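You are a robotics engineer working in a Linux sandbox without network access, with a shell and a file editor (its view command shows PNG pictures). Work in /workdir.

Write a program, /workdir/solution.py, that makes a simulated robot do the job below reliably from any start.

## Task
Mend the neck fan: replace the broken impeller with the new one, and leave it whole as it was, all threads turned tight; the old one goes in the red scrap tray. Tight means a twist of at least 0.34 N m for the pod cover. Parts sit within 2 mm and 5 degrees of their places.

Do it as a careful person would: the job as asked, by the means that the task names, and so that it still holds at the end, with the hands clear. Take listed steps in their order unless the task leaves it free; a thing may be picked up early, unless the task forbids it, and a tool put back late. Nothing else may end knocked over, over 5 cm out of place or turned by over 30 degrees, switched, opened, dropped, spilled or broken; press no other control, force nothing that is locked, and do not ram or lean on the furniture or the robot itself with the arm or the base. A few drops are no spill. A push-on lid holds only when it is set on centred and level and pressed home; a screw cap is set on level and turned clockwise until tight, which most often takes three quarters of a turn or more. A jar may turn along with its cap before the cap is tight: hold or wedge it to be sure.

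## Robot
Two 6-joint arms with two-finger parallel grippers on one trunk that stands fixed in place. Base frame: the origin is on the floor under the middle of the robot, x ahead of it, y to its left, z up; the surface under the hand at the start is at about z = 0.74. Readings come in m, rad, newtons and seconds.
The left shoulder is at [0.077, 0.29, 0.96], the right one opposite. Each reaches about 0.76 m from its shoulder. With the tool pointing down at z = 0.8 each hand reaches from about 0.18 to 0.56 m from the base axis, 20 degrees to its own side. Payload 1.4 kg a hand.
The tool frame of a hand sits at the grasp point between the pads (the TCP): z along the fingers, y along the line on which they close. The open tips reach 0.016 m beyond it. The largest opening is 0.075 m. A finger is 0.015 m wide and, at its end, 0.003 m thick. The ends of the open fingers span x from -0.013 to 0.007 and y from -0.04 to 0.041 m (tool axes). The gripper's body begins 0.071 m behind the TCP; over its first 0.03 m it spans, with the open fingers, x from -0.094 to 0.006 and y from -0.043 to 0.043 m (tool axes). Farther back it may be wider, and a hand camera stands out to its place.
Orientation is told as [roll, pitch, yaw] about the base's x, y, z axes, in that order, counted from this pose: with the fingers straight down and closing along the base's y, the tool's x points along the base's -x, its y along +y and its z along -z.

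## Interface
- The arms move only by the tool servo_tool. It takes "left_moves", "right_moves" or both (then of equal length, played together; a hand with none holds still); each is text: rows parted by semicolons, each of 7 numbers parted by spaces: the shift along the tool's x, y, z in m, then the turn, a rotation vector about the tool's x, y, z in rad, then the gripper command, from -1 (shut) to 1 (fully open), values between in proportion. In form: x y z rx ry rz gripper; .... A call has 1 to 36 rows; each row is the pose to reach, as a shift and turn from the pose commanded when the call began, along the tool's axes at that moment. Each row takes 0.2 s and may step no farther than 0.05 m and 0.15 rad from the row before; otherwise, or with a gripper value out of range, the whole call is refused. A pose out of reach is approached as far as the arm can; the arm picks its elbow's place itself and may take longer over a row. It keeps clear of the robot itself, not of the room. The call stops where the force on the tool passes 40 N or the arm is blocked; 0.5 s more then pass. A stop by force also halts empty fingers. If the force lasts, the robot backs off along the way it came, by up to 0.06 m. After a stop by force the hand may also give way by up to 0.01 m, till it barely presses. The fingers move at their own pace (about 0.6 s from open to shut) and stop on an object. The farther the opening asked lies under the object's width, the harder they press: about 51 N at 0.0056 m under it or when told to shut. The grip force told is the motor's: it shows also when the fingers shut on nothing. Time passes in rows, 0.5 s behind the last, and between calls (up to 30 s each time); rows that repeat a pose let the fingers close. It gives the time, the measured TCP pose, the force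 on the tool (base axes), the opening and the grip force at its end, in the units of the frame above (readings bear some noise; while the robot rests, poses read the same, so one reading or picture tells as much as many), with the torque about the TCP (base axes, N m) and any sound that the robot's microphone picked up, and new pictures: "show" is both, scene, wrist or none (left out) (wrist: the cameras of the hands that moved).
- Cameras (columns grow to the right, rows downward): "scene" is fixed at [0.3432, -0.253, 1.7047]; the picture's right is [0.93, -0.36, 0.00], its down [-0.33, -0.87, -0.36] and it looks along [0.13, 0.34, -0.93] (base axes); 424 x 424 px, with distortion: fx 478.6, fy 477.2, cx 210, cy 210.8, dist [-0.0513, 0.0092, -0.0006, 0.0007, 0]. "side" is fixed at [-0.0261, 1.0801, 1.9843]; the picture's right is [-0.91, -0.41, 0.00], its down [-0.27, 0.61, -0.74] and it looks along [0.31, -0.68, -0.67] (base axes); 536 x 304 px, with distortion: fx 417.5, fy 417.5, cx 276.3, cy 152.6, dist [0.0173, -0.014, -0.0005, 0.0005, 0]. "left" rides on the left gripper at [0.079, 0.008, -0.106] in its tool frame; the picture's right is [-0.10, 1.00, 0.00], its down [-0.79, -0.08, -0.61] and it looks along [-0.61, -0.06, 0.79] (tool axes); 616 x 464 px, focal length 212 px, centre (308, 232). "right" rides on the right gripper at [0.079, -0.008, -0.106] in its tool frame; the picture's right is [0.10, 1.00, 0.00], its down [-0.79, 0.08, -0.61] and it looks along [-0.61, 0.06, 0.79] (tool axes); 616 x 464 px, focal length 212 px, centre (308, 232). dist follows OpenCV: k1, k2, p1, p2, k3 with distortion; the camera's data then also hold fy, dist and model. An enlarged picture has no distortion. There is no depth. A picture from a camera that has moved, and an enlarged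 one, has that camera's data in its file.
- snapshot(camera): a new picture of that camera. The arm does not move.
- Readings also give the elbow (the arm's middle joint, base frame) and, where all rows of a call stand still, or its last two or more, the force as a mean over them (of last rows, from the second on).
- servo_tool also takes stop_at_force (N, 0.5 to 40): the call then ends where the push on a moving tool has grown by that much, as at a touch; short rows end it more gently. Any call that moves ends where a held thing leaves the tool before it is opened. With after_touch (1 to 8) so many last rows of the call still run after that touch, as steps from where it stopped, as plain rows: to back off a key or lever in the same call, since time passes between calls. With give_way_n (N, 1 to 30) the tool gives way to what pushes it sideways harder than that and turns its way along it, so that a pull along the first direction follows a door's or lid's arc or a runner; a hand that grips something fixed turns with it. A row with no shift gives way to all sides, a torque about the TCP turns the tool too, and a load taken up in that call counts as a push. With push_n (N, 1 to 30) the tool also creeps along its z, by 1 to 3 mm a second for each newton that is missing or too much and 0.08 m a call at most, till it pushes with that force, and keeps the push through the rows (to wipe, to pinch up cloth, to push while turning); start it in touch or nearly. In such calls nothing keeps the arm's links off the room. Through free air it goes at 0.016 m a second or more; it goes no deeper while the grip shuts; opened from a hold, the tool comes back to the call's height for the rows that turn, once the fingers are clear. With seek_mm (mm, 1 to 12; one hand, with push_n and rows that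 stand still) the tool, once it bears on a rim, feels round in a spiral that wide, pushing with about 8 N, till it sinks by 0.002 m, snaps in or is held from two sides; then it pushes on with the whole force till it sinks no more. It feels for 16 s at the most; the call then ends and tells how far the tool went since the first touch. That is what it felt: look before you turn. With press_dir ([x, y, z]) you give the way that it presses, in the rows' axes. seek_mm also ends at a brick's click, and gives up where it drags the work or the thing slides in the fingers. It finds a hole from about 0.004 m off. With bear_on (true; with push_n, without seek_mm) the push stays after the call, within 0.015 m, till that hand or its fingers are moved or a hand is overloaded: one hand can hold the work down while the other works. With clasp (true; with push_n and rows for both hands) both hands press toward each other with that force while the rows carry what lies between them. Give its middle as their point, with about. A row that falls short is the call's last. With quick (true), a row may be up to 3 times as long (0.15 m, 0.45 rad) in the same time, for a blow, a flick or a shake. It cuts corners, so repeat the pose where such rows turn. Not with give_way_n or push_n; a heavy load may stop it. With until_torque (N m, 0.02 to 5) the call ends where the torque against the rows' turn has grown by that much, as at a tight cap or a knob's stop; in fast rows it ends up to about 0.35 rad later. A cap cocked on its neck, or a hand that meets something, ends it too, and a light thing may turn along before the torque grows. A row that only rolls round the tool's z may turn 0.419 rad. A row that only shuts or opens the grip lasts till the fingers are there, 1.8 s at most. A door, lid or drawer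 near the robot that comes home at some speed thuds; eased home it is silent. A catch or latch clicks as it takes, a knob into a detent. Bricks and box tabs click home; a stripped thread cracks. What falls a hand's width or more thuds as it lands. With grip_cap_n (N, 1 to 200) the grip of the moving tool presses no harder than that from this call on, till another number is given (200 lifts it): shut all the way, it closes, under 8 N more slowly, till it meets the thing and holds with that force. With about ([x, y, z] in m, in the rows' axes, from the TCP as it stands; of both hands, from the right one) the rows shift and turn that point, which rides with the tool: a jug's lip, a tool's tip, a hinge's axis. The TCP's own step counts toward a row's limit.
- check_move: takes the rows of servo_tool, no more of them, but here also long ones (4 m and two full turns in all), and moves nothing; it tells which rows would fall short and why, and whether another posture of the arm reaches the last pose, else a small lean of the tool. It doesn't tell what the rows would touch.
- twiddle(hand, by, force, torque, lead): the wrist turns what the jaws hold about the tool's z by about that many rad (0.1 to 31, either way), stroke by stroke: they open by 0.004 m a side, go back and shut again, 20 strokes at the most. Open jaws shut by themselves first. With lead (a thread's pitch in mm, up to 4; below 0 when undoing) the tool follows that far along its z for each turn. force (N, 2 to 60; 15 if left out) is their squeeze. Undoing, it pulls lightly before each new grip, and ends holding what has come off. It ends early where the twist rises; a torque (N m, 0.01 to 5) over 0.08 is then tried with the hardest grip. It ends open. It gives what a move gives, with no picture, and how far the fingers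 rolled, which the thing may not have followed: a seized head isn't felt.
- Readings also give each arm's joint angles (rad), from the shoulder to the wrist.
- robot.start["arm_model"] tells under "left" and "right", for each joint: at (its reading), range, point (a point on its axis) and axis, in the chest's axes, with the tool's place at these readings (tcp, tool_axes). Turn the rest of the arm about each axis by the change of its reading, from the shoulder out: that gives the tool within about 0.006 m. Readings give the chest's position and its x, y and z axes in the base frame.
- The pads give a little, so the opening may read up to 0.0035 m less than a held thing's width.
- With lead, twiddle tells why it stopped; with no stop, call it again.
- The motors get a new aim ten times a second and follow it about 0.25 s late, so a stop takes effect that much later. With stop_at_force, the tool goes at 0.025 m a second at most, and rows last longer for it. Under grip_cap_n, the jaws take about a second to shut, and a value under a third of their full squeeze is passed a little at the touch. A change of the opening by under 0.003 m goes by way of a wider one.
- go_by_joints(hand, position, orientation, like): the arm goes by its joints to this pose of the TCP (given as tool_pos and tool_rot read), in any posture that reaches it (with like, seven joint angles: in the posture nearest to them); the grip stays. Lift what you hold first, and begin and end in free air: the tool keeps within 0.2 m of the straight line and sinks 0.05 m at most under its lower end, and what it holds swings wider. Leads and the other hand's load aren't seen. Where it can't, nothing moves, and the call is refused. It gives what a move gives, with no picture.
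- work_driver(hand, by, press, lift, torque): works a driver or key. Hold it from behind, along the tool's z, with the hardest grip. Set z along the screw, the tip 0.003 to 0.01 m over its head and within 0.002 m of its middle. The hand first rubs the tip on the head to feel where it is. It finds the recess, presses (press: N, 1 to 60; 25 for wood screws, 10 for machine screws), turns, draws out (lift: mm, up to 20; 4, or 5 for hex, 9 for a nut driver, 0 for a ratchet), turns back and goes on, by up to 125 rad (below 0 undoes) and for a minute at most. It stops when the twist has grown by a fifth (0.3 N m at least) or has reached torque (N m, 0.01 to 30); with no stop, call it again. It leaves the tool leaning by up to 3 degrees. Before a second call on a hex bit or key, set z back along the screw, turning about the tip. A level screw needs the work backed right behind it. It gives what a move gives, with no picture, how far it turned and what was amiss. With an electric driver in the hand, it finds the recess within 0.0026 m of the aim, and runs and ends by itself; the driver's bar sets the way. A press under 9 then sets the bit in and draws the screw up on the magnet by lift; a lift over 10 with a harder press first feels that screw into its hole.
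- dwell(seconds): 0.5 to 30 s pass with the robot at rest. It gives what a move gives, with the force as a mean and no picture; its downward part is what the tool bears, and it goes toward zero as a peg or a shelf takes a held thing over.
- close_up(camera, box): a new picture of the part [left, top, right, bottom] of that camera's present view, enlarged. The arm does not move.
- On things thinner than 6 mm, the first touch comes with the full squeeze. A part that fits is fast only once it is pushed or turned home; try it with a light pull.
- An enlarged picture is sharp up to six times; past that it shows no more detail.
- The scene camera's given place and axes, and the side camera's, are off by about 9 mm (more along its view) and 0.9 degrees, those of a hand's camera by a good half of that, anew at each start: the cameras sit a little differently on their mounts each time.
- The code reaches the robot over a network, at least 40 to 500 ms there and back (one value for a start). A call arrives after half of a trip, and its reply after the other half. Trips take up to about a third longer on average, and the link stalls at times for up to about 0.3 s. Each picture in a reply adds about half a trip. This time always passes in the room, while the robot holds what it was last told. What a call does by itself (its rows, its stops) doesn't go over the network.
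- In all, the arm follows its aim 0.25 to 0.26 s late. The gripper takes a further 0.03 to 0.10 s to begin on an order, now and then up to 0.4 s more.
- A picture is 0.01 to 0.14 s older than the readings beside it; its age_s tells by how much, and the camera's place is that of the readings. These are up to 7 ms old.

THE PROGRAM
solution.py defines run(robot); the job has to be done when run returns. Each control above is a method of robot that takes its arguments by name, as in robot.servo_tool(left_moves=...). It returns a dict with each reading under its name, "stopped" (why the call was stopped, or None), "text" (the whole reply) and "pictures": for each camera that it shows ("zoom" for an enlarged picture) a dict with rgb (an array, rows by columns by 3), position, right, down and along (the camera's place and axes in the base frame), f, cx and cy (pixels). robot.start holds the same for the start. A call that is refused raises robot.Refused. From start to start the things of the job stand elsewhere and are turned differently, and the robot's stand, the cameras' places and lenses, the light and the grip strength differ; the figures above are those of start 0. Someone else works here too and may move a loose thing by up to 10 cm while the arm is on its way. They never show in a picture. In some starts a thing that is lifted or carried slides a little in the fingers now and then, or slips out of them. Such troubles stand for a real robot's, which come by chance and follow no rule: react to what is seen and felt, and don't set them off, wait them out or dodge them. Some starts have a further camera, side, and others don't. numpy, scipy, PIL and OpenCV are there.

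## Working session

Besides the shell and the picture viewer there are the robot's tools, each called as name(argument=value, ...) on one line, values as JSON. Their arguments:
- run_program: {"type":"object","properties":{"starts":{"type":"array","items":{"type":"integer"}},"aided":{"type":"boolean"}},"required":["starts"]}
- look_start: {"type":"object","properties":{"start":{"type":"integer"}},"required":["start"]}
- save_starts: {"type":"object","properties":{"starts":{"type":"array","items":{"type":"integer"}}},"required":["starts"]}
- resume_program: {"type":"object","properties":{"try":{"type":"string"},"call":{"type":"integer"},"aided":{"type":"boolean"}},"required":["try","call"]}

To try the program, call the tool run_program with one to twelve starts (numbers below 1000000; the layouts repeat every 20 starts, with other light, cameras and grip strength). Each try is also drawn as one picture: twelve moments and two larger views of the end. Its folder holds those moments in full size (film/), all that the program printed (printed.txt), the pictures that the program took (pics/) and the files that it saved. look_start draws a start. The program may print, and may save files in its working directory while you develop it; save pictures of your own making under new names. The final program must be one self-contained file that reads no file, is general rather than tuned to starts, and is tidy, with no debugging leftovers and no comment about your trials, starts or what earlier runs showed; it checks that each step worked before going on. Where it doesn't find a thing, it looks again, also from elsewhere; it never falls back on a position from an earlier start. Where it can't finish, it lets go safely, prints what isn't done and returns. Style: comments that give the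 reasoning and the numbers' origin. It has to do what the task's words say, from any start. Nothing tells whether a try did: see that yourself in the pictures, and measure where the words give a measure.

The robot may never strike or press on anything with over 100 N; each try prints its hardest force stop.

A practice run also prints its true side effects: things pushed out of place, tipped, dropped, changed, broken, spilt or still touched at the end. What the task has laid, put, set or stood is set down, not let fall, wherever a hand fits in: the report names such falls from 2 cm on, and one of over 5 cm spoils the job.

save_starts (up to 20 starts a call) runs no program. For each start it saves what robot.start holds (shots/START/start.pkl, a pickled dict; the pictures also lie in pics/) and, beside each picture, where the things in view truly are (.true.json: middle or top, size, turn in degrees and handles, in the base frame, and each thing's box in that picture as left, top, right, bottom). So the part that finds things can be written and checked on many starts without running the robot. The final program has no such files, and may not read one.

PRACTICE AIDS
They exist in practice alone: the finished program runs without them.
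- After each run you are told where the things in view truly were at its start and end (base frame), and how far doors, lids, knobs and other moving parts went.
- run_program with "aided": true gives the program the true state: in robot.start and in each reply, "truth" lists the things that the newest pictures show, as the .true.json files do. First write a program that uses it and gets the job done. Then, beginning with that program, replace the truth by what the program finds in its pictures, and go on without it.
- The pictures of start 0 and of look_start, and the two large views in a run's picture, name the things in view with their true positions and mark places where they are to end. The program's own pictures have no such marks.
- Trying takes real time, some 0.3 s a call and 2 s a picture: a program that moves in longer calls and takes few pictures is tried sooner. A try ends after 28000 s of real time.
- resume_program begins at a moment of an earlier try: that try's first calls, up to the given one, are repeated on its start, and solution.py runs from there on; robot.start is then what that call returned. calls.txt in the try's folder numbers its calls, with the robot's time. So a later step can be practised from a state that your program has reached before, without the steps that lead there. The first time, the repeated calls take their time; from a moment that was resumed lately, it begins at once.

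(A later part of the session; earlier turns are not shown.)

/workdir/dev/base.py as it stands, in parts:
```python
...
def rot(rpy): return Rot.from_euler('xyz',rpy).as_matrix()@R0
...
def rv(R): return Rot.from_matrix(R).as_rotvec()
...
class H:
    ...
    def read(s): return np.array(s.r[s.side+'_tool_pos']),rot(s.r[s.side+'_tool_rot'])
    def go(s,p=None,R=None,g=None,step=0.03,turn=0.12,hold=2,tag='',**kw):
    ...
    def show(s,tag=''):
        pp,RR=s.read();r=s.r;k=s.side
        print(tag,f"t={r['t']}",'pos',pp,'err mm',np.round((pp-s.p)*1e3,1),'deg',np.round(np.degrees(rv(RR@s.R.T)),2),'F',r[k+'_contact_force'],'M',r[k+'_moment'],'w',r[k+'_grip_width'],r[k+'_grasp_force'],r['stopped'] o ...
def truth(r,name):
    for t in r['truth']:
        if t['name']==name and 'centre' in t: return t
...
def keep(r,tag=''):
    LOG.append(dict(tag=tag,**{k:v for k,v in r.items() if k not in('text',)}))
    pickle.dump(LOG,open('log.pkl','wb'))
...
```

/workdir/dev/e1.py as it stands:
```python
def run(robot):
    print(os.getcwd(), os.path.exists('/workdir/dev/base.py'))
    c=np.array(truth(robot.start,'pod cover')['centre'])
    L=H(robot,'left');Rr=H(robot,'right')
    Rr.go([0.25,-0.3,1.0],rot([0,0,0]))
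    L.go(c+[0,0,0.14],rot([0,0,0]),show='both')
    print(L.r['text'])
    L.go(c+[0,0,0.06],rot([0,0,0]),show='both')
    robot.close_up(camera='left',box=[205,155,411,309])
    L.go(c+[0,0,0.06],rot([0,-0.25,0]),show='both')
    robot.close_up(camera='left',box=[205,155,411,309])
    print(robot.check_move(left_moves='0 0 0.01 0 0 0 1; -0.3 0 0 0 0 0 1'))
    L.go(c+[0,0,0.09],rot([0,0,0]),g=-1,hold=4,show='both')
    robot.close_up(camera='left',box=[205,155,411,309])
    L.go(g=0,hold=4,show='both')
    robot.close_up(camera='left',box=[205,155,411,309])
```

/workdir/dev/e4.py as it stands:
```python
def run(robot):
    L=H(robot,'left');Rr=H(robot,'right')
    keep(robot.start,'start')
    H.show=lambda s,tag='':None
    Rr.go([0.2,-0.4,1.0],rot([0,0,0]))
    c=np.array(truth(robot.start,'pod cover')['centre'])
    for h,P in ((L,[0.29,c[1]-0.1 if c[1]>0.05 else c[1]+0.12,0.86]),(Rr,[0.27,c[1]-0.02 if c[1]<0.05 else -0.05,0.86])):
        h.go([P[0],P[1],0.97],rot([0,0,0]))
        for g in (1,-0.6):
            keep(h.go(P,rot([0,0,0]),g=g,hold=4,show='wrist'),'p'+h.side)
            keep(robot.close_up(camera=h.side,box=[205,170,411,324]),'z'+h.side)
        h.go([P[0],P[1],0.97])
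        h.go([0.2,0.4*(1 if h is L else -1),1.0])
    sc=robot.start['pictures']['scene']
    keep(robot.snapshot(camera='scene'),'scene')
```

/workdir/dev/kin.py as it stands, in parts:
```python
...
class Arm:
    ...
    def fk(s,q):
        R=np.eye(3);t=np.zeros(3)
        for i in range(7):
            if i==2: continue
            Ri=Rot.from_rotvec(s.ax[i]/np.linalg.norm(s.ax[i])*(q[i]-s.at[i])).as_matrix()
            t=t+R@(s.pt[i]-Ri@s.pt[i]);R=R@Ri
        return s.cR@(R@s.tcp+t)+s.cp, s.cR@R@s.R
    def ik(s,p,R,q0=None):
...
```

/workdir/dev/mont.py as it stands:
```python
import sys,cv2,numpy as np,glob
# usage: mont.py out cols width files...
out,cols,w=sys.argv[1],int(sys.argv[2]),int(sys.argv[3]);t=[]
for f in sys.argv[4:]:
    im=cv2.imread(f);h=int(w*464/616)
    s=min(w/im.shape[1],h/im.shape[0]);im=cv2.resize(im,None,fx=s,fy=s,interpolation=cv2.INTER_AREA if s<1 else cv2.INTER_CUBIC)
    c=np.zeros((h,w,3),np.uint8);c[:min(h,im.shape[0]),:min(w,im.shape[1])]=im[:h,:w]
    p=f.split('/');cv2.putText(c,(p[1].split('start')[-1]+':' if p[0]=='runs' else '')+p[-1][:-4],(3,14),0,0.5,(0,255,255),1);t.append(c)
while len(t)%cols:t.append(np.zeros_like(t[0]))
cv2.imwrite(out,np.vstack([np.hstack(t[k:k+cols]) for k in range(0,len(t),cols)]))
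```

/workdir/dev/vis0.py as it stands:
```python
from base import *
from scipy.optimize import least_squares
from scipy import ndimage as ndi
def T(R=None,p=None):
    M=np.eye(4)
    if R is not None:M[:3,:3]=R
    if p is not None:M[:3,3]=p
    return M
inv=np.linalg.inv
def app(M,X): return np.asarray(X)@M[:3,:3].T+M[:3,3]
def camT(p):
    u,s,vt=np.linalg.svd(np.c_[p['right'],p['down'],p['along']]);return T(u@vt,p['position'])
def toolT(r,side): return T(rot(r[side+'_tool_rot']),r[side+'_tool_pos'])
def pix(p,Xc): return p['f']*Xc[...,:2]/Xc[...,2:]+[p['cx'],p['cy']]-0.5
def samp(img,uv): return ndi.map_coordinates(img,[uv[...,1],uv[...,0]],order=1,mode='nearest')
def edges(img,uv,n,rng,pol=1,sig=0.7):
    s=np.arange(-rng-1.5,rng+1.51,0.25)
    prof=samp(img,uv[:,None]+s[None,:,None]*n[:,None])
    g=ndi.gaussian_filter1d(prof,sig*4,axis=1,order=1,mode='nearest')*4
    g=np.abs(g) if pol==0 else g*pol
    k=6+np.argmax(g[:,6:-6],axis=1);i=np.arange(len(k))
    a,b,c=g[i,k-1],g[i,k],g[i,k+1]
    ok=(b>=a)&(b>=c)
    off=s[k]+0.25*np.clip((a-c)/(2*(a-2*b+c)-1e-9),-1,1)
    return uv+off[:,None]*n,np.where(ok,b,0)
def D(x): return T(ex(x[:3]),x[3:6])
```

run_program(starts=[21,27,30,34,36,37], aided=true)

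```text
start 21: the program ran to its end; ended at 29 s after 16 calls; force stops 0; side effects: none; picture: runs/006_start21/film.png
truly, at the start (base frame, m): new impeller middle [0.312, -0.146, 0.752], turned 43.0 degrees; pod cover middle [0.455, -0.027, 0.78], turned -90.0 degrees; broken impeller middle [0.455, -0.027, 0.768], turned -90.0 degrees; red scrap tray top [0.531, -0.19, 0.744], turned -89.0 degrees; pink fan box middle [0.385, -0.376, 0.778], turned -91.0 degrees; red scrap tray middle [0.531, -0.19, 0.755], turned -89.0 degrees; purple fan box middle [0.385, -0.462, 0.778], turned -90.0 degrees; neck fan body middle [0.522, 0.035, 0.769], turned -90.0 degrees; shipping label middle [0.568, -0.49, 0.815], turned -90.0 degrees; white lead box middle [0.398, -0.541, 0.76], turned -89.0 degrees; label feeder middle [0.594, -0.49, 0.777], turned -90.0 degrees
truly, at the end (base frame, m): new impeller middle [0.312, -0.146, 0.752], turned 43.0 degrees; retaining knob middle [0.455, -0.027, 0.778], turned -90.0 degrees; pod cover middle [0.455, -0.027, 0.78], turned -90.0 degrees; broken impeller middle [0.455, -0.027, 0.768], turned -90.0 degrees; red scrap tray top [0.531, -0.19, 0.744], turned -89.0 degrees; pink fan box middle [0.385, -0.376, 0.778], turned -91.0 degrees; purple fan box middle [0.385, -0.462, 0.778], turned -90.0 degrees; yellow key middle [0.363, 0.425, 0.745], turned -90.0 degrees; white key middle [0.363, 0.48, 0.745], turned -90.0 degrees; white lead box middle [0.398, -0.541, 0.76], turned -89.0 degrees; blue cell middle [0.453, 0.423, 0.754], turned -90.0 degrees; key board middle [0.453, 0.512, 0.758], turned -90.0 degrees; scent pad middle [0.503, 0.355, 0.745], turned -90.0 degrees; fan carton left bottom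 flap middle [0.35, -0.7, 0.749], turned to 0.0 degrees (shut 90.0, open 0.0); shipping label middle [0.568, -0.49, 0.815], turned -90.0 degrees; fan carton front bottom flap middle [0.347, -0.72, 0.742], turned to 0.0 degrees (shut 90.0, open 0.0)
truly, parts that move: fan carton left bottom flap turns from 90 (shut) to 0 (open) degrees: 0 at the start, 0 to 0 on the way, 0 at the end; fan carton front bottom flap turns from 90 (shut) to 0 (open) degrees: 0 at the start, 0 to 0 on the way, 0 at the end

start 27: the program ran to its end; ended at 30 s after 16 calls; force stops 0; side effects: none; picture: runs/006_start27/film.png
truly, at the start (base frame, m): new impeller middle [0.428, 0.1, 0.752], turned -150.0 degrees; pod cover middle [0.505, 0.023, 0.78], turned -90.0 degrees; broken impeller middle [0.505, 0.023, 0.768], turned -90.0 degrees; red scrap tray top [0.539, -0.163, 0.744], turned -120.0 degrees; neck fan body middle [0.572, 0.085, 0.769], turned -90.0 degrees; pink fan box middle [0.435, -0.326, 0.778], turned -91.0 degrees; red scrap tray middle [0.539, -0.163, 0.755], turned -120.0 degrees; yellow key middle [0.413, 0.475, 0.745], turned -90.0 degrees; scent pad middle [0.553, 0.405, 0.745], turned -90.0 degrees; purple fan box middle [0.435, -0.412, 0.778], turned -90.0 degrees
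truly, at the end (base frame, m): new impeller middle [0.428, 0.1, 0.752], turned -150.0 degrees; retaining knob middle [0.505, 0.023, 0.778], turned -90.0 degrees; pod cover middle [0.505, 0.023, 0.78], turned -90.0 degrees; broken impeller middle [0.505, 0.023, 0.768], turned -90.0 degrees; red scrap tray top [0.539, -0.163, 0.744], turned -120.0 degrees; purple fan box middle [0.435, -0.412, 0.778], turned -90.0 degrees; pink fan box middle [0.435, -0.326, 0.778], turned -91.0 degrees; yellow key middle [0.413, 0.475, 0.745], turned -90.0 degrees; white key middle [0.413, 0.53, 0.745], turned -90.0 degrees; white lead box middle [0.448, -0.491, 0.76], turned -89.0 degrees; strap eye middle [0.406, 0.585, 0.749], turned -90.0 degrees; blue cell middle [0.503, 0.473, 0.754], turned -90.0 degrees; fan carton left bottom flap middle [0.4, -0.65, 0.749], turned to 0.0 degrees (shut 90.0, open 0.0); key board middle [0.503, 0.562, 0.758], turned -90.0 degrees; fan carton front bottom flap middle [0.397, -0.67, 0.742], turned to 0.0 degrees (shut 90.0, open 0.0); scent pad middle [0.553, 0.405, 0.745], turned -90.0 degrees
truly, parts that move: fan carton left bottom flap turns from 90 (shut) to 0 (open) degrees: 0 at the start, 0 to 0 on the way, 0 at the end; fan carton front bottom flap turns from 90 (shut) to 0 (open) degrees: 0 at the start, 0 to 0 on the way, 0 at the end

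start 30: the program ran to its end; ended at 28 s after 16 calls; force stops 0; side effects: none; picture: runs/006_start30/film.png
truly, at the start (base frame, m): new impeller middle [0.379, -0.089, 0.752], turned 108.0 degrees; pod cover middle [0.505, -0.077, 0.78], turned -90.0 degrees; broken impeller middle [0.505, -0.077, 0.768], turned -90.0 degrees; red scrap tray top [0.47, -0.266, 0.744], turned 98.0 degrees; red scrap tray middle [0.47, -0.266, 0.755], turned 98.0 degrees; pink fan box middle [0.435, -0.426, 0.778], turned -91.0 degrees; purple fan box middle [0.435, -0.512, 0.778], turned -90.0 degrees; neck fan body middle [0.572, -0.015, 0.769], turned -90.0 degrees; yellow key middle [0.413, 0.375, 0.745], turned -90.0 degrees; white lead box middle [0.448, -0.591, 0.76], turned -89.0 degrees; scent pad middle [0.553, 0.305, 0.745], turned -90.0 degrees; blue cell middle [0.503, 0.373, 0.754], turned -90.0 degrees
truly, at the end (base frame, m): new impeller middle [0.379, -0.089, 0.752], turned 108.0 degrees; pod cover middle [0.505, -0.077, 0.78], turned -90.0 degrees; broken impeller middle [0.505, -0.077, 0.768], turned -90.0 degrees; red scrap tray top [0.47, -0.266, 0.744], turned 98.0 degrees; pink fan box middle [0.435, -0.426, 0.778], turned -91.0 degrees; white key middle [0.413, 0.43, 0.745], turned -90.0 degrees; yellow key middle [0.413, 0.375, 0.745], turned -90.0 degrees; purple fan box middle [0.435, -0.512, 0.778], turned -90.0 degrees; red scrap tray middle [0.47, -0.266, 0.755], turned 98.0 degrees; blue cell middle [0.503, 0.373, 0.754], turned -90.0 degrees; key board middle [0.503, 0.462, 0.758], turned -90.0 degrees; white lead box middle [0.448, -0.591, 0.76], turned -89.0 degrees; scent pad middle [0.553, 0.305, 0.745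], turned -90.0 degrees

start 34: the program ran to its end; ended at 27 s after 16 calls; force stops 0; side effects: none; picture: runs/006_start34/film.png
truly, at the start (base frame, m): new impeller middle [0.321, -0.043, 0.752], turned 81.0 degrees; pod cover middle [0.405, -0.027, 0.78], turned -90.0 degrees; broken impeller middle [0.405, -0.027, 0.768], turned -90.0 degrees; red scrap tray top [0.43, -0.203, 0.744], turned -106.0 degrees; red scrap tray middle [0.43, -0.203, 0.755], turned -106.0 degrees; neck fan body middle [0.472, 0.035, 0.769], turned -90.0 degrees; pink fan box middle [0.335, -0.376, 0.778], turned -91.0 degrees; purple fan box middle [0.335, -0.462, 0.778], turned -90.0 degrees; scent pad middle [0.453, 0.355, 0.745], turned -90.0 degrees; yellow key middle [0.313, 0.425, 0.745], turned -90.0 degrees; shipping label middle [0.518, -0.49, 0.815], turned -90.0 degrees; blue cell middle [0.403, 0.423, 0.754], turned -90.0 degrees; scent cap middle [0.518, 0.355, 0.745], turned -90.0 degrees
truly, at the end (base frame, m): new impeller middle [0.321, -0.043, 0.752], turned 81.0 degrees; retaining knob middle [0.405, -0.027, 0.778], turned -90.0 degrees; pod cover middle [0.405, -0.027, 0.78], turned -90.0 degrees; broken impeller middle [0.405, -0.027, 0.768], turned -90.0 degrees; red scrap tray top [0.43, -0.203, 0.744], turned -106.0 degrees; pink fan box middle [0.335, -0.376, 0.778], turned -91.0 degrees; purple fan box middle [0.335, -0.462, 0.778], turned -90.0 degrees; yellow key middle [0.313, 0.425, 0.745], turned -90.0 degrees; white key middle [0.313, 0.48, 0.745], turned -90.0 degrees; strap eye middle [0.306, 0.535, 0.749], turned -90.0 degrees; white lead box middle [0.348, -0.541, 0.76], turned -89.0 degrees; blue cell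 middle [0.403, 0.423, 0.754], turned -90.0 degrees; key board middle [0.403, 0.512, 0.758], turned -90.0 degrees; scent pad middle [0.453, 0.355, 0.745], turned -90.0 degrees; shipping label middle [0.518, -0.49, 0.815], turned -90.0 degrees; red scrap tray middle [0.43, -0.203, 0.755], turned -106.0 degrees
truly, parts that move: fan carton left bottom flap turns from 90 (shut) to 0 (open) degrees: 0 at the start, 0 to 0 on the way, 0 at the end; fan carton left wall turns from 90 (shut) to 0 (open) degrees: 2 at the start, 2 to 2 on the way, 2 at the end

start 36: the program ran to its end; ended at 29 s after 16 calls; force stops 0; side effects: none; picture: runs/006_start36/film.png
truly, at the start (base frame, m): new impeller middle [0.453, -0.071, 0.752], turned -159.0 degrees; pod cover middle [0.505, 0.073, 0.78], turned -90.0 degrees; broken impeller middle [0.505, 0.073, 0.768], turned -90.0 degrees; red scrap tray top [0.613, -0.123, 0.744], turned -106.0 degrees; pink fan box middle [0.435, -0.276, 0.778], turned -91.0 degrees; purple fan box middle [0.435, -0.362, 0.778], turned -90.0 degrees; neck fan body middle [0.572, 0.135, 0.769], turned -90.0 degrees; red scrap tray middle [0.613, -0.123, 0.755], turned -106.0 degrees; white lead box middle [0.448, -0.441, 0.76], turned -89.0 degrees; shipping label middle [0.618, -0.39, 0.815], turned -90.0 degrees
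truly, at the end (base frame, m): new impeller middle [0.453, -0.071, 0.752], turned -159.0 degrees; pod cover middle [0.505, 0.073, 0.78], turned -90.0 degrees; broken impeller middle [0.505, 0.073, 0.768], turned -90.0 degrees; red scrap tray top [0.613, -0.123, 0.744], turned -106.0 degrees; purple fan box middle [0.435, -0.362, 0.778], turned -90.0 degrees; pink fan box middle [0.435, -0.276, 0.778], turned -91.0 degrees; white lead box middle [0.448, -0.441, 0.76], turned -89.0 degrees; fan carton left bottom flap middle [0.4, -0.6, 0.749], turned to 0.0 degrees (shut 90.0, open 0.0); fan carton front bottom flap middle [0.397, -0.62, 0.742], turned to 0.0 degrees (shut 90.0, open 0.0); blue cell middle [0.503, 0.523, 0.754], turned -90.0 degrees; fan carton left wall middle [0.498, -0.6, 0.749], turned to 2.0 degrees (shut 90.0, open 0.0); scent pad middle [0.553, 0.455, 0.745], turned -90.0 degrees
truly, parts that move: fan carton left bottom flap turns from 90 (shut) to 0 (open) degrees: 0 at the start, 0 to 0 on the way, 0 at the end; fan carton front bottom flap turns from 90 (shut) to 0 (open) degrees: 0 at the start, 0 to 0 on the way, 0 at the end; fan carton left wall turns from 90 (shut) to 0 (open) degrees: 2 at the start, 2 to 2 on the way, 2 at the end

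start 37: the program ran to its end; ended at 36 s after 16 calls; force stops 0; side effects: none; picture: runs/006_start37/film.png
truly, at the start (base frame, m): new impeller middle [0.55, -0.021, 0.752], turned 176.0 degrees; pod cover middle [0.505, 0.073, 0.78], turned -90.0 degrees; broken impeller middle [0.505, 0.073, 0.768], turned -90.0 degrees; red scrap tray top [0.382, -0.032, 0.744], turned -96.0 degrees; red scrap tray middle [0.382, -0.032, 0.755], turned -96.0 degrees; pink fan box middle [0.435, -0.276, 0.778], turned -91.0 degrees; purple fan box middle [0.435, -0.362, 0.778], turned -90.0 degrees; neck fan body middle [0.572, 0.135, 0.769], turned -90.0 degrees; white lead box middle [0.448, -0.441, 0.76], turned -89.0 degrees; shipping label middle [0.618, -0.39, 0.815], turned -90.0 degrees
truly, at the end (base frame, m): new impeller middle [0.55, -0.021, 0.752], turned 176.0 degrees; pod cover middle [0.505, 0.073, 0.78], turned -90.0 degrees; broken impeller middle [0.505, 0.073, 0.768], turned -90.0 degrees; red scrap tray top [0.382, -0.032, 0.744], turned -96.0 degrees; purple fan box middle [0.435, -0.362, 0.778], turned -90.0 degrees; pink fan box middle [0.435, -0.276, 0.778], turned -91.0 degrees; white lead box middle [0.448, -0.441, 0.76], turned -89.0 degrees; yellow key middle [0.413, 0.525, 0.745], turned -90.0 degrees; fan carton left bottom flap middle [0.4, -0.6, 0.749], turned to 0.0 degrees (shut 90.0, open 0.0); fan carton front bottom flap middle [0.397, -0.62, 0.742], turned to 0.0 degrees (shut 90.0, open 0.0); blue cell middle [0.503, 0.523, 0.754], turned -90.0 degrees; scent pad middle [0.553, 0.455, 0.745], turned -90.0 degrees; fan carton left wall middle [0.498, -0.6, 0.749], turned to 2.0 degrees (shut 90.0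, open 0.0)
truly, parts that move: fan carton left bottom flap turns from 90 (shut) to 0 (open) degrees: 0 at the start, 0 to 0 on the way, 0 at the end; fan carton front bottom flap turns from 90 (shut) to 0 (open) degrees: 0 at the start, 0 to 0 on the way, 0 at the end; fan carton left wall turns from 90 (shut) to 0 (open) degrees: 2 at the start, 2 to 2 on the way, 2 at the end
```

```bash
cd /workdir; ls runs; python3 dev/mont.py v/a.png 4 450 $(ls runs/00[678]*/pics/*zoom.png)
```

```text
002_start8
003_start3
004_start3
005_start3
006_start21
006_start27
006_start30
006_start34
006_start36
006_start37
```

View /workdir/v/a.png

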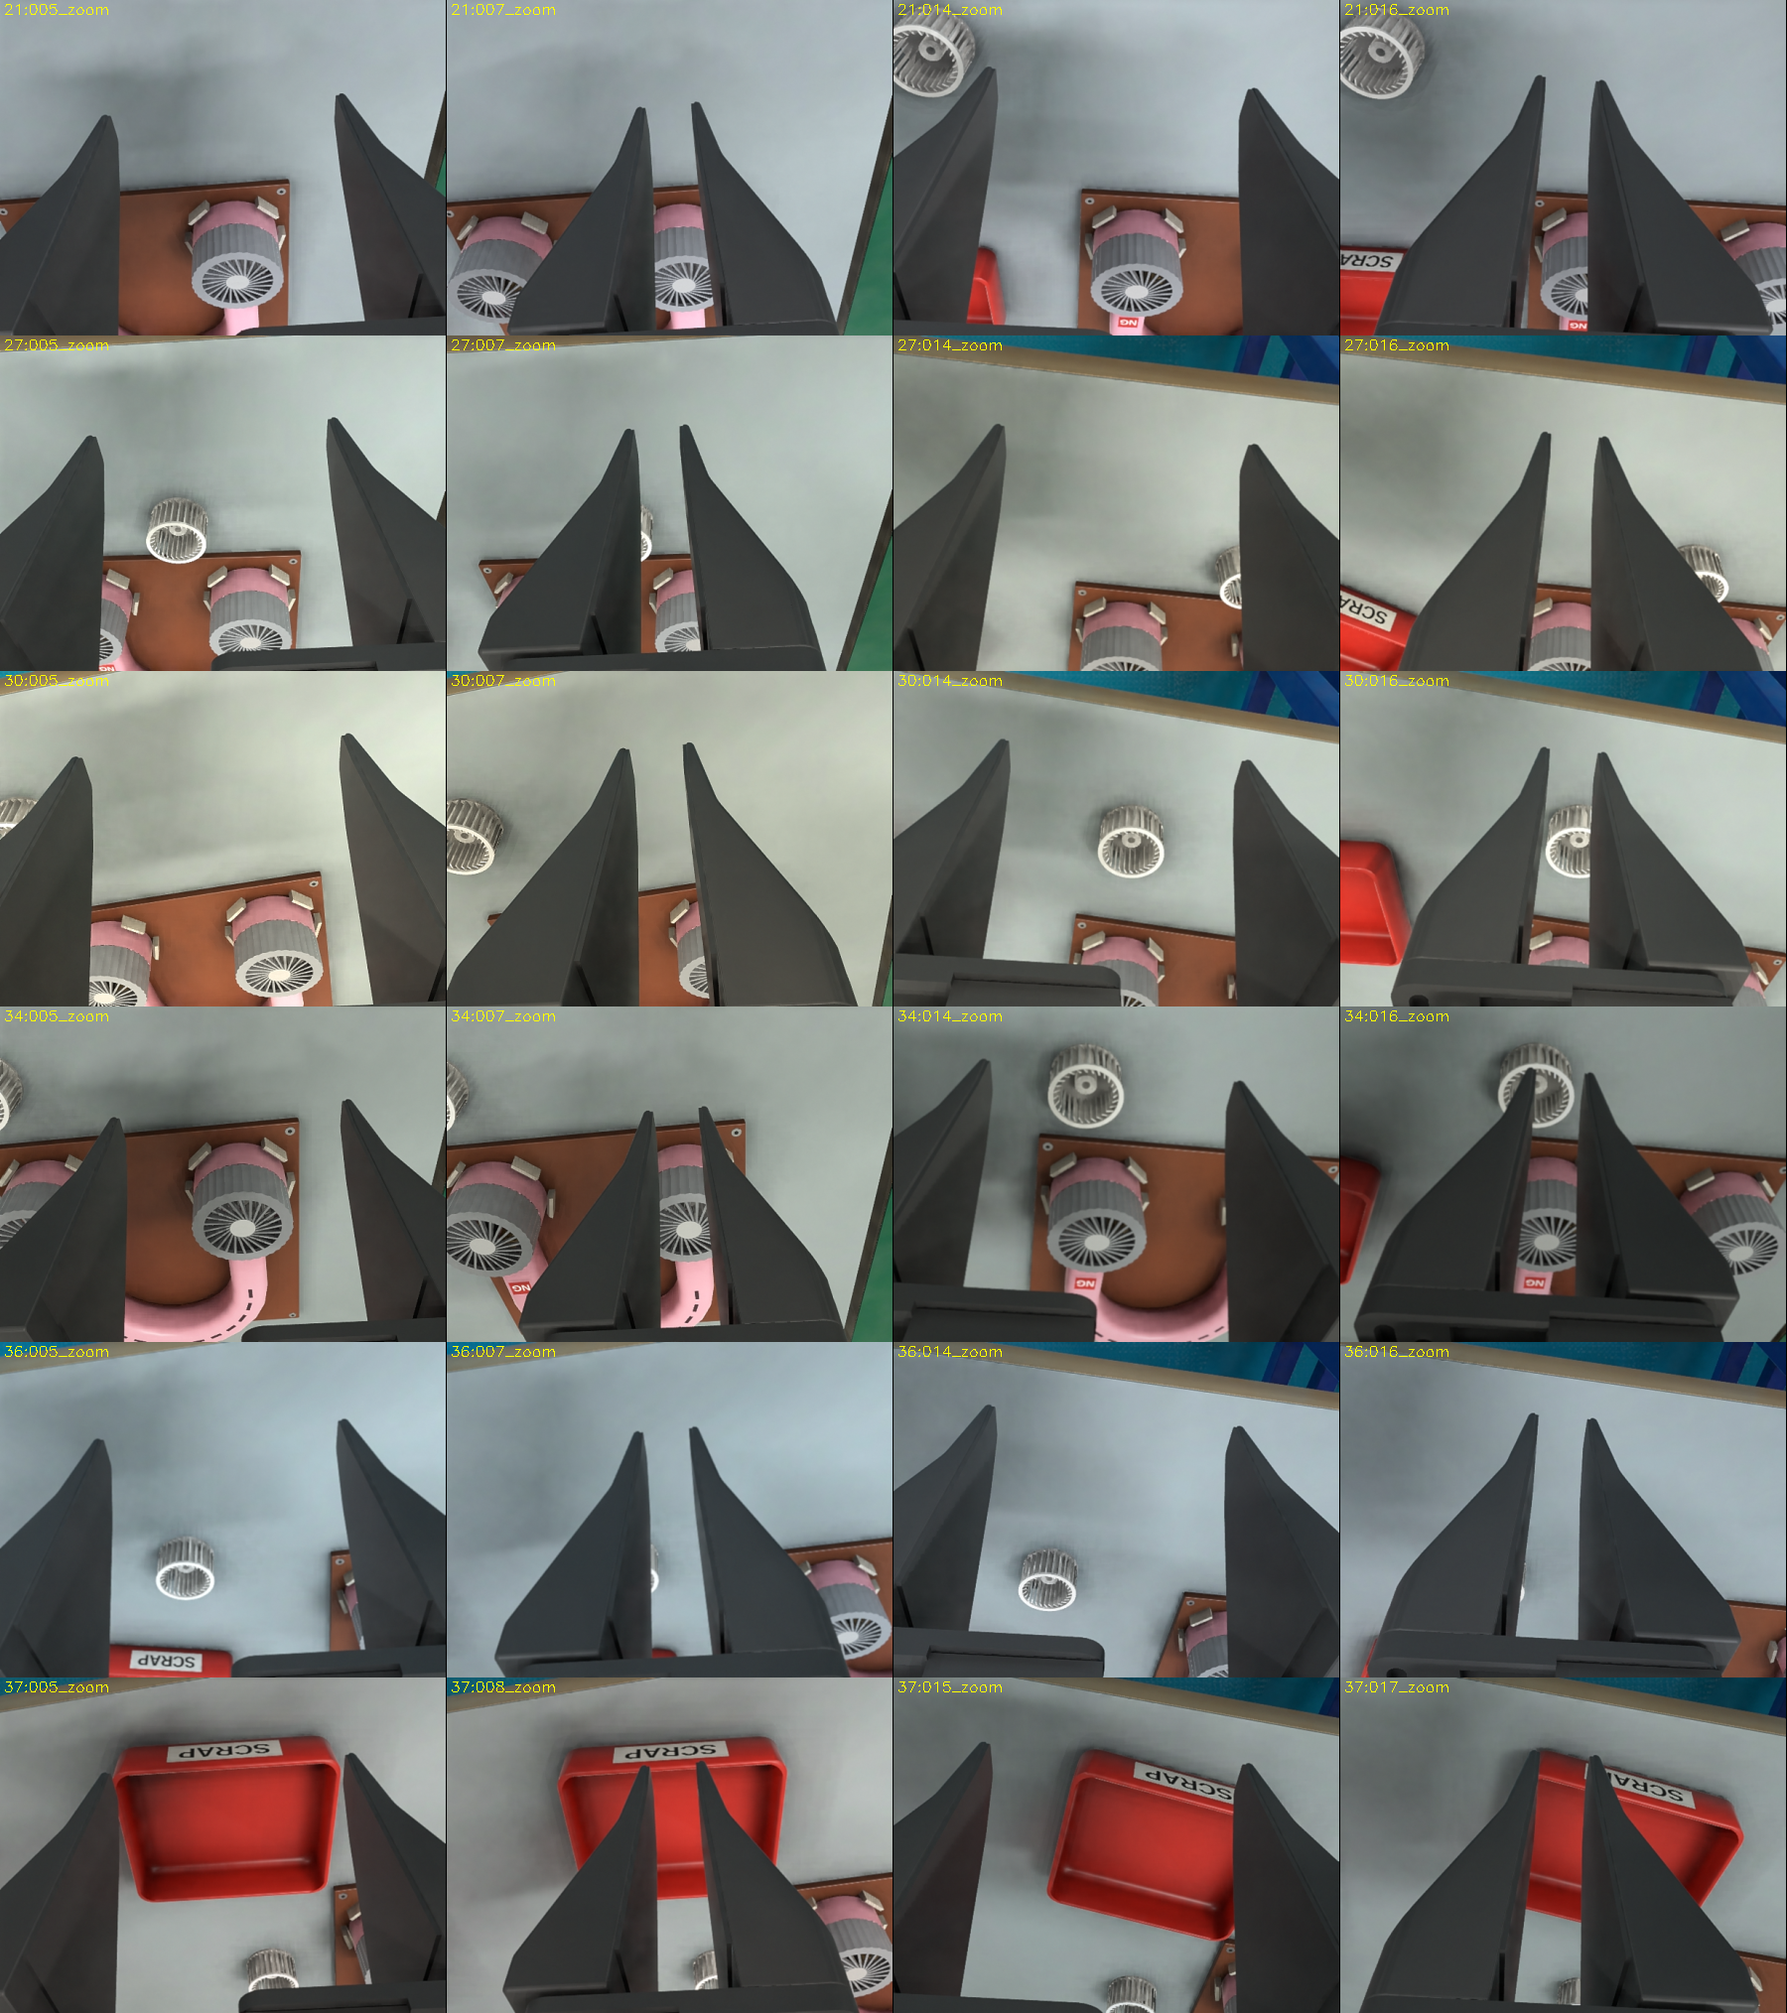

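```bash
cd /workdir; cat > dev/f2.py <<'EOF'
import sys,glob; sys.path.insert(0,'dev')
from vis0 import *
cams=[]
for f in sorted(glob.glob('runs/006_*/log.pkl')):
    L=pickle.load(open(f,'rb'))
    for side in('left','right'):
        ps=[r for r in L if r['tag']=='p'+side];zs=[r for r in L if r['tag']=='z'+side]
        cams.append(dict(X=inv(toolT(ps[0],side))@camT(ps[0]['pictures'][side]),v=[(z['pictures']['zoom'],p[side+'_grip_width']) for p,z in zip(ps,zs)],side=side))
for c in cams[:4]: print(c['X'][:3,3],np.degrees(rv(c['X'][:3,:3])),[w for _,w in c['v']])
P0=dict(t1=.003,t2=.0055,z2=.002,t3=.0135,xb=-.006,xs=-.030,zt=.016,dw=0.,dw2=0.,xf=.007)
def model(P,w):
    out=[]
    for s in(1,-1):
        h=w/2+P['dw']
        segs=[((P['xf'],h+P['t1'],.015),(P['xf'],h+P['t2'],P['z2']),10,(0,1,0)),((P['xf'],h+P['t2'],P['z2']),(P['xf'],h+P['t3'],-.018),12,(0,1,0)),
              ((P['xf'],h+.0006,P['zt']),(P['xf'],h+.0024,P['zt']),4,(0,0,1)),((.006,h,.016),(P['xb'],h,.016),8,(0,-1,0)),((P['xb'],h,.016),(P['xs'],h+P['dw2'],-.010),12,(0,-1,0))]
        for a,b,n,o in segs:
            a,b,o=[np.array(v)*[1,s,1] for v in(a,b,o)];u=np.linspace(.12,.88,n)[:,None]
            out.append((a+u*(b-a),np.tile((b-a)/np.linalg.norm(b-a),(n,1)),np.tile(o,(n,1))))
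    return [np.vstack(x) for x in zip(*out)]
def meas(p,X,P,w,rng):
    g=np.log(p['rgb'].astype(np.float32).max(2)+10) if rng>5 else p['rgb'].astype(np.float32).max(2)/60
    A,t,o=model(P,w);Xi=inv(X);uv=pix(p,app(Xi,A));tt=pix(p,app(Xi,A+1e-4*t))-uv;oo=pix(p,app(Xi,A+1e-4*o))-uv
    n=np.c_[tt[:,1],-tt[:,0]];n/=np.linalg.norm(n,axis=1)[:,None];n*=np.sign((n*oo).sum(1))[:,None]
    e,s=edges(g,uv,n,rng,1,1.0)
    mx=p['rgb'].max(2).astype(np.float32)
    return e,n,(s>.1)&(samp(mx,e-3*n)<90)&(e>5).all(1)&(e<[610,458]).all(1)
P=dict(P0);xs=np.zeros((len(cams),6))
for it,rng in enumerate((40,30,15,8,5,3,2,2)):
    Ms=[[meas(p,c['X']@D(x),P,w,rng) for p,w in c['v']] for c,x in zip(cams,xs)]
    free=[k for k in P0 if k not in('xf',)] if it>2 else []
    nf=len(free)
    def f(z):
        Q=dict(P0 if not nf else P,**{k:P[k]+z[i] for i,k in enumerate(free)});o=[]
        for c,x,M in zip(cams,z[nf:].reshape(-1,6),Ms):
            Xi=inv(c['X']@D(x))
            for (p,w),(e,n,ok) in zip(c['v'],M): o.append(((pix(p,app(Xi,model(Q,w)[0]))-e)*n).sum(1)[ok])
        return np.concatenate(o+[(z[nf:].reshape(-1,6)/[.005,.005,.005,.003,.003,.003]).ravel()*.3])
    z=np.r_[np.zeros(nf),xs.ravel()]
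    for k in range(4):
        r=f(z);J=np.array([(f(z+1e-6*e)-r)/1e-6 for e in np.eye(len(z))]).T
        w=1/(1+(r/max(.3,rng/6))**2);w[-6*len(cams):]=1
        z-=np.linalg.solve(J.T@(J*w[:,None]),J.T@(w*r))
    P=dict(P,**{k:P[k]+z[i] for i,k in enumerate(free)});xs=z[nf:].reshape(-1,6)
    print(rng,len(r),np.median(np.abs(r)))
print({k:round(float(v)*1e3,2) for k,v in P.items()})
for c,x in zip(cams,xs):
    Xn=c['X']@D(x);print(c['side'],np.round(np.degrees(x[:3]),2),np.round((Xn-c['X'])[:3,3]*1e3,1))
t=[]
for i in (0,7,10):
    p=cams[i]['v'][0][0];im=p['rgb'][...,::-1].copy()
    for q in pix(p,app(inv(cams[i]['X']@D(xs[i])),model(P,cams[i]['v'][0][1])[0])): cv2.circle(im,tuple(np.round(q).astype(int)),1,(0,255,0),-1)
    t.append(im[50:330])
cv2.imwrite('v/a.png',np.hstack(t))
EOF
time python3 dev/f2.py
```

```text
[ 0.0796  0.0081 -0.107 ] [-28.5247 -31.3687  91.7305] [0.0751, 0.0152]
[ 0.0787 -0.0075 -0.1062] [-30.4702 -27.7112  81.0853] [0.075, 0.0149]
[ 0.0803  0.0077 -0.107 ] [-28.3119 -31.337   91.7517] [0.0748, 0.0143]
[ 0.0792 -0.007  -0.1061] [-30.4518 -27.6691  81.0897] [0.0748, 0.0147]
40 1932 1.395859283191911
30 2213 1.3188571234557938
15 2209 1.2230529225509816
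8 2204 0.388327250945332
5 2235 0.3099827168962691
3 2233 0.2094516772331852
2 2224 0.1648311530881743
2 2223 0.16346017916965289
{'t1': 2.98, 't2': 7.52, 'z2': -11.09, 't3': 10.33, 'xb': -5.13, 'xs': -27.17, 'zt': 16.13, 'dw': 0.0, 'dw2': 0.39, 'xf': 7.0}
left [ 0.55 -0.26  0.42] [11.   1.1 -4.3]
right [0.26 0.14 0.4 ] [-3.2 -1.9  4.1]
left [ 0.53 -0.11 -0.45] [ 3.5  4.6 -2.9]
right [ 0.47 -0.16  0.37] [ 2.9 -3.7  3.9]
left [-0.36 -0.29 -0.16] [-5.   2.9  9. ]
right [ 0.92 -0.31 -0.08] [ 0.7 -1.3 -6. ]
left [ 0.42 -0.35 -0.3 ] [12.4 -1.2 -6.7]
right [ 0.51 -0.26  0.07] [-5.1  3.4 -3.2]
left [ 0.33  0.35 -0.12] [ 3.   0.3 -1.6]
right [0.65 0.14 0.16] [-1.9 -0.7 -3.9]
left [ 0.14 -0.13 -0.32] [ 3.9 -1.5 -2.3]
right [ 0.11 -0.28  0.27] [-3.2  1.2  3.7]
real	0m16.459s
user	0m19.665s
sys	0m0.076s
```

View /workdir/v/a.png

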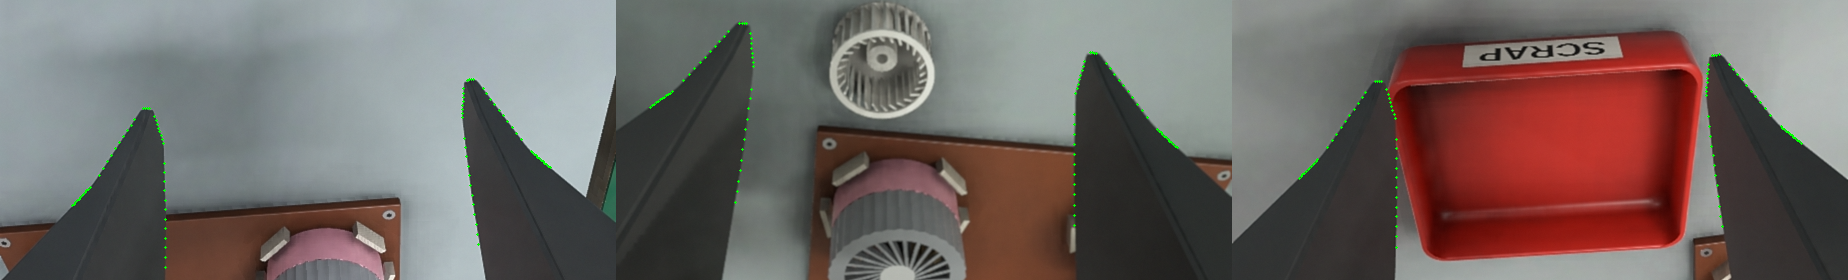

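```bash
cd /workdir; cat > dev/e5.py <<'EOF'
import sys; sys.path.insert(0,'/workdir/dev')
from kin import Arm
def run(robot):
    L=H(robot,'left');Rr=H(robot,'right');A=Arm(robot.start,'left')
    H.show=lambda s,tag='':None
    keep(robot.start,'start')
    Rr.go([0.2,-0.4,1.0],rot([0,0,0]))
    c=np.array(truth(robot.start,'pod cover')['centre'])
    L.go(c+[0,0,0.07],rot([0,-0.2,0]))
    idx=[0,1,3,4,5,6]
    q0,_=A.ik(L.p,L.R)
    def goq(dqs,hold=2,show='none'):
        rows=[]
        for dq in dqs:
            q=q0.copy();q[idx]+=dq;p,R=A.fk(q)
            rows.append(np.r_[L.R.T@(p-L.p),rv(L.R.T@R),1])
        rows+=rows[-1:]*hold
        L.r=robot.servo_tool(left_moves=';'.join(' '.join(f'{x:.6f}' for x in r) for r in rows),show=show);L.p,L.R=p,R
        qq,_=A.ik(*L.read(),q)
        print('cmd',np.round(dq*1e3,1),'lag',np.round((q-qq)[idx]*1e3,1),L.r['left_contact_force'],L.r['left_moment'])
        if show!='none': keep(L.r,'view')
    one=np.array([1,1,1,1,1,1.])
    for v in (30,0,-30,0,2,4,6,8,10,12,14,16,18,20,18,16,14,12,10,8,6,4,2,0):
        goq([one*v*1e-3])
    print('dwell');r=robot.dwell(seconds=5);L.r=r;goq([one*0])
    print('fast/slow')
    for s in (1,-1,1,-1):
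        goq([one*s*0.03]);goq([one*s*0.03*k/6 for k in range(5,-1,-1)],show='wrist')
    print('dither')
    for s in (1,-1,1,-1):
        goq([one*s*a*1e-3 for a in (20,-16,13,-10,8,-6,5,-4,3,-2,1,0)],show='wrist')
    for s in (1,-1):
        goq([one*s*a*1e-3 for a in np.repeat((20,-16,13,-10,8,-6,5,-4,3,-2,1,0),2)],show='wrist')
EOF
cat dev/base.py dev/e5.py > solution.py
```

```text
(no output)
```

run_program(starts=[3], aided=true)

```text
start 3: the program ran to its end; ended at 83 s after 42 calls; force stops 0; side effects: none; picture: runs/007_start3/film.png
truly, at the start (base frame, m): new impeller middle [0.367, 0.03, 0.752], turned -85.0 degrees; pod cover middle [0.455, 0.123, 0.78], turned -90.0 degrees; broken impeller middle [0.455, 0.123, 0.768], turned -90.0 degrees; red scrap tray top [0.543, 0.0, 0.744], turned 16.0 degrees; pink fan box middle [0.385, -0.226, 0.778], turned -91.0 degrees; neck fan body middle [0.522, 0.185, 0.769], turned -90.0 degrees; purple fan box middle [0.385, -0.312, 0.778], turned -90.0 degrees; red scrap tray middle [0.543, 0.0, 0.755], turned 16.0 degrees; scent pad middle [0.503, 0.505, 0.745], turned -90.0 degrees; white lead box middle [0.398, -0.391, 0.76], turned -89.0 degrees; yellow key middle [0.363, 0.575, 0.745], turned -90.0 degrees; blue cell middle [0.453, 0.573, 0.754], turned -90.0 degrees; scent cap middle [0.568, 0.505, 0.745], turned -90.0 degrees; shipping label middle [0.568, -0.34, 0.815], turned -90.0 degrees
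truly, at the end (base frame, m): new impeller middle [0.367, 0.03, 0.752], turned -85.0 degrees; retaining knob middle [0.455, 0.123, 0.778], turned -90.0 degrees; pod cover middle [0.455, 0.123, 0.78], turned -90.0 degrees; broken impeller middle [0.455, 0.123, 0.768], turned -90.0 degrees; red scrap tray top [0.543, 0.0, 0.744], turned 16.0 degrees; neck fan body middle [0.522, 0.185, 0.769], turned -90.0 degrees; red scrap tray middle [0.543, 0.0, 0.755], turned 16.0 degrees; purple fan box middle [0.385, -0.312, 0.778], turned -90.0 degrees; white lead box middle [0.398, -0.391, 0.76], turned -89.0 degrees; fan carton left bottom flap middle [0.35, -0.55, 0.749], turned to 0.0 degrees (shut 90.0, open 0.0); pink fan box middle [0.385, -0.226, 0.778], turned -91.0 degrees; fan carton front bottom flap middle [0.347, -0.57, 0.742], turned to 0.0 degrees (shut 90.0, open 0.0); leaflet middle [0.809, 0.057, 0.873], turned -85.0 degrees; fan carton left wall middle [0.448, -0.55, 0.749], turned to 2.0 degrees (shut 90.0, open 0.0); fan carton middle [0.448, -0.57, 0.742], turned -90.0 degrees; scent pad middle [0.503, 0.505, 0.745], turned -90.0 degrees
truly, parts that move: fan carton left bottom flap turns from 90 (shut) to 0 (open) degrees: 0 at the start, 0 to 0 on the way, 0 at the end; fan carton front bottom flap turns from 90 (shut) to 0 (open) degrees: 0 at the start, 0 to 0 on the way, 0 at the end; fan carton left wall turns from 90 (shut) to 0 (open) degrees: 2 at the start, 2 to 2 on the way, 2 at the end
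.1] [-4.5, 2.6, -0.3] [-0.06, 0.0, 0.0]
cmd [16. 16. 16. 16. 16. 16.] lag [ 0.8 -1.3  1.3  0.3  2.6 -0.5] [-0.6, 0.6, -0.7] [-0.03, -0.03, -0.03]
cmd [14. 14. 14. 14. 14. 14.] lag [-2.7 -1.8  1.9 -1.8 -0.2 -2.8] [2.5, -1.4, 0.2] [-0.02, 0.05, 0.0]
cmd [12. 12. 12. 12. 12. 12.] lag [-0.3 -2.3 -3.4  2.5  0.4 -3.1] [5.1, -2.8, 0.0] [0.01, 0.0, -0.03]
cmd [10. 10. 10. 10. 10. 10.] lag [-2.5 -5.   3.5 -1.  -3.9 -6.8] [-2.5, 0.6, -2.4] [0.0, -0.03, 0.04]
cmd [8. 8. 8. 8. 8. 8.] lag [-1.4 -5.6  1.  -2.6 -0.7 -1.7] [2.2, -2.0, -0.6] [0.03, -0.01, 0.01]
cmd [6. 6. 6. 6. 6. 6.] lag [-2.3 -3.3 -4.5  0.3 -2.1 -4.1] [1.1, 0.1, -2.8] [0.03, 0.01, 0.01]
cmd [4. 4. 4. 4. 4. 4.] lag [-2.1 -2.3 -1.3 -0.1 -4.  -5.1] [2.1, -1.6, -0.6] [0.03, 0.03, 0.04]
cmd [2. 2. 2. 2. 2. 2.] lag [-2.1 -4.   1.6 -2.1 -2.  -2.9] [4.5, -2.9, -0.9] [0.02, 0.01, 0.08]
cmd [0. 0. 0. 0. 0. 0.] lag [-3.8 -2.  -3.2  2.2 -4.1 -4.9] [5.2, -2.6, -0.8] [0.03, 0.05, 0.03]
dwell
cmd [0. 0. 0. 0. 0. 0.] lag [-3.4 -1.4 -3.3  1.8 -4.1 -4.5] [3.3, -2.3, -0.3] [0.03, 0.0, 0.02]
fast/slow
cmd [30. 30. 30. 30. 30. 30.] lag [ 0.9  5.  -1.1  1.7  4.6  4.2] [-0.1, 0.1, 1.7] [-0.02, 0.03, -0.03]
cmd [0. 0. 0. 0. 0. 0.] lag [-1.1 -3.4 -3.6  0.6 -2.2 -8.4] [1.2, -0.8, -1.5] [0.03, 0.03, 0.06]
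cmd [-30. -30. -30. -30. -30. -30.] lag [ -4.2  -3.5  -3.4  -2.9  -6.3 -11.5] [0.3, -1.3, -2.3] [0.04, 0.02, 0.04]
cmd [-0. -0. -0. -0. -0. -0.] lag [-2.2  5.4 -4.3  6.6  2.6  2.4] [-0.4, -0.4, 0.8] [-0.05, -0.02, -0.04]
cmd [30. 30. 30. 30. 30. 30.] lag [-1.1  1.7  6.7 -2.3  1.5  0.1] [-2.5, 0.9, -0.2] [-0.02, -0.03, 0.02]
cmd [0. 0. 0. 0. 0. 0.] lag [-1.7 -2.3 -0.1 -0.6 -4.5 -1.9] [-1.6, 0.3, -1.3] [0.0, -0.07, 0.04]
cmd [-30. -30. -30. -30. -30. -30.] lag [-0.9 -8.9  8.  -6.5 -4.7 -6.1] [-1.6, -0.2, -1.9] [0.02, -0.01, 0.05]
cmd [-0. -0. -0. -0. -0. -0.] lag [-0.1 -0.1  2.   4.7  0.4  0.4] [-3.6, 1.9, -0.6] [-0.03, 0.01, -0.03]
dither
cmd [0. 0. 0. 0. 0. 0.] lag [-1.9 -4.  11.3 -7.3  2.4  1.1] [-0.7, 0.0, 1.3] [-0.02, 0.01, -0.01]
cmd [-0. -0. -0. -0. -0. -0.] lag [-2.2 -1.7  3.2  0.5 -0.3  2.9] [2.8, -0.6, 1.5] [-0.04, 0.01, -0.03]
cmd [0. 0. 0. 0. 0. 0.] lag [ 0.   1.4 -3.9  0.   1.7  2.8] [5.5, -2.6, -0.3] [0.04, 0.06, -0.04]
cmd [-0. -0. -0. -0. -0. -0.] lag [-1.2 -0.1 -3.6  4.7 -0.2  0.9] [-0.9, 0.4, -1.3] [0.0, -0.02, -0.04]
cmd [0. 0. 0. 0. 0. 0.] lag [-1.4 -3.5  0.6  2.2  0.7  1.5] [0.7, 0.7, -1.2] [0.03, 0.01, 0.0]
cmd [-0. -0. -0. -0. -0. -0.] lag [-1.7 -0.6 -1.  -1.2  1.1 -0.9] [-2.1, 0.0, -1.1] [0.02, -0.02, 0.03]
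```

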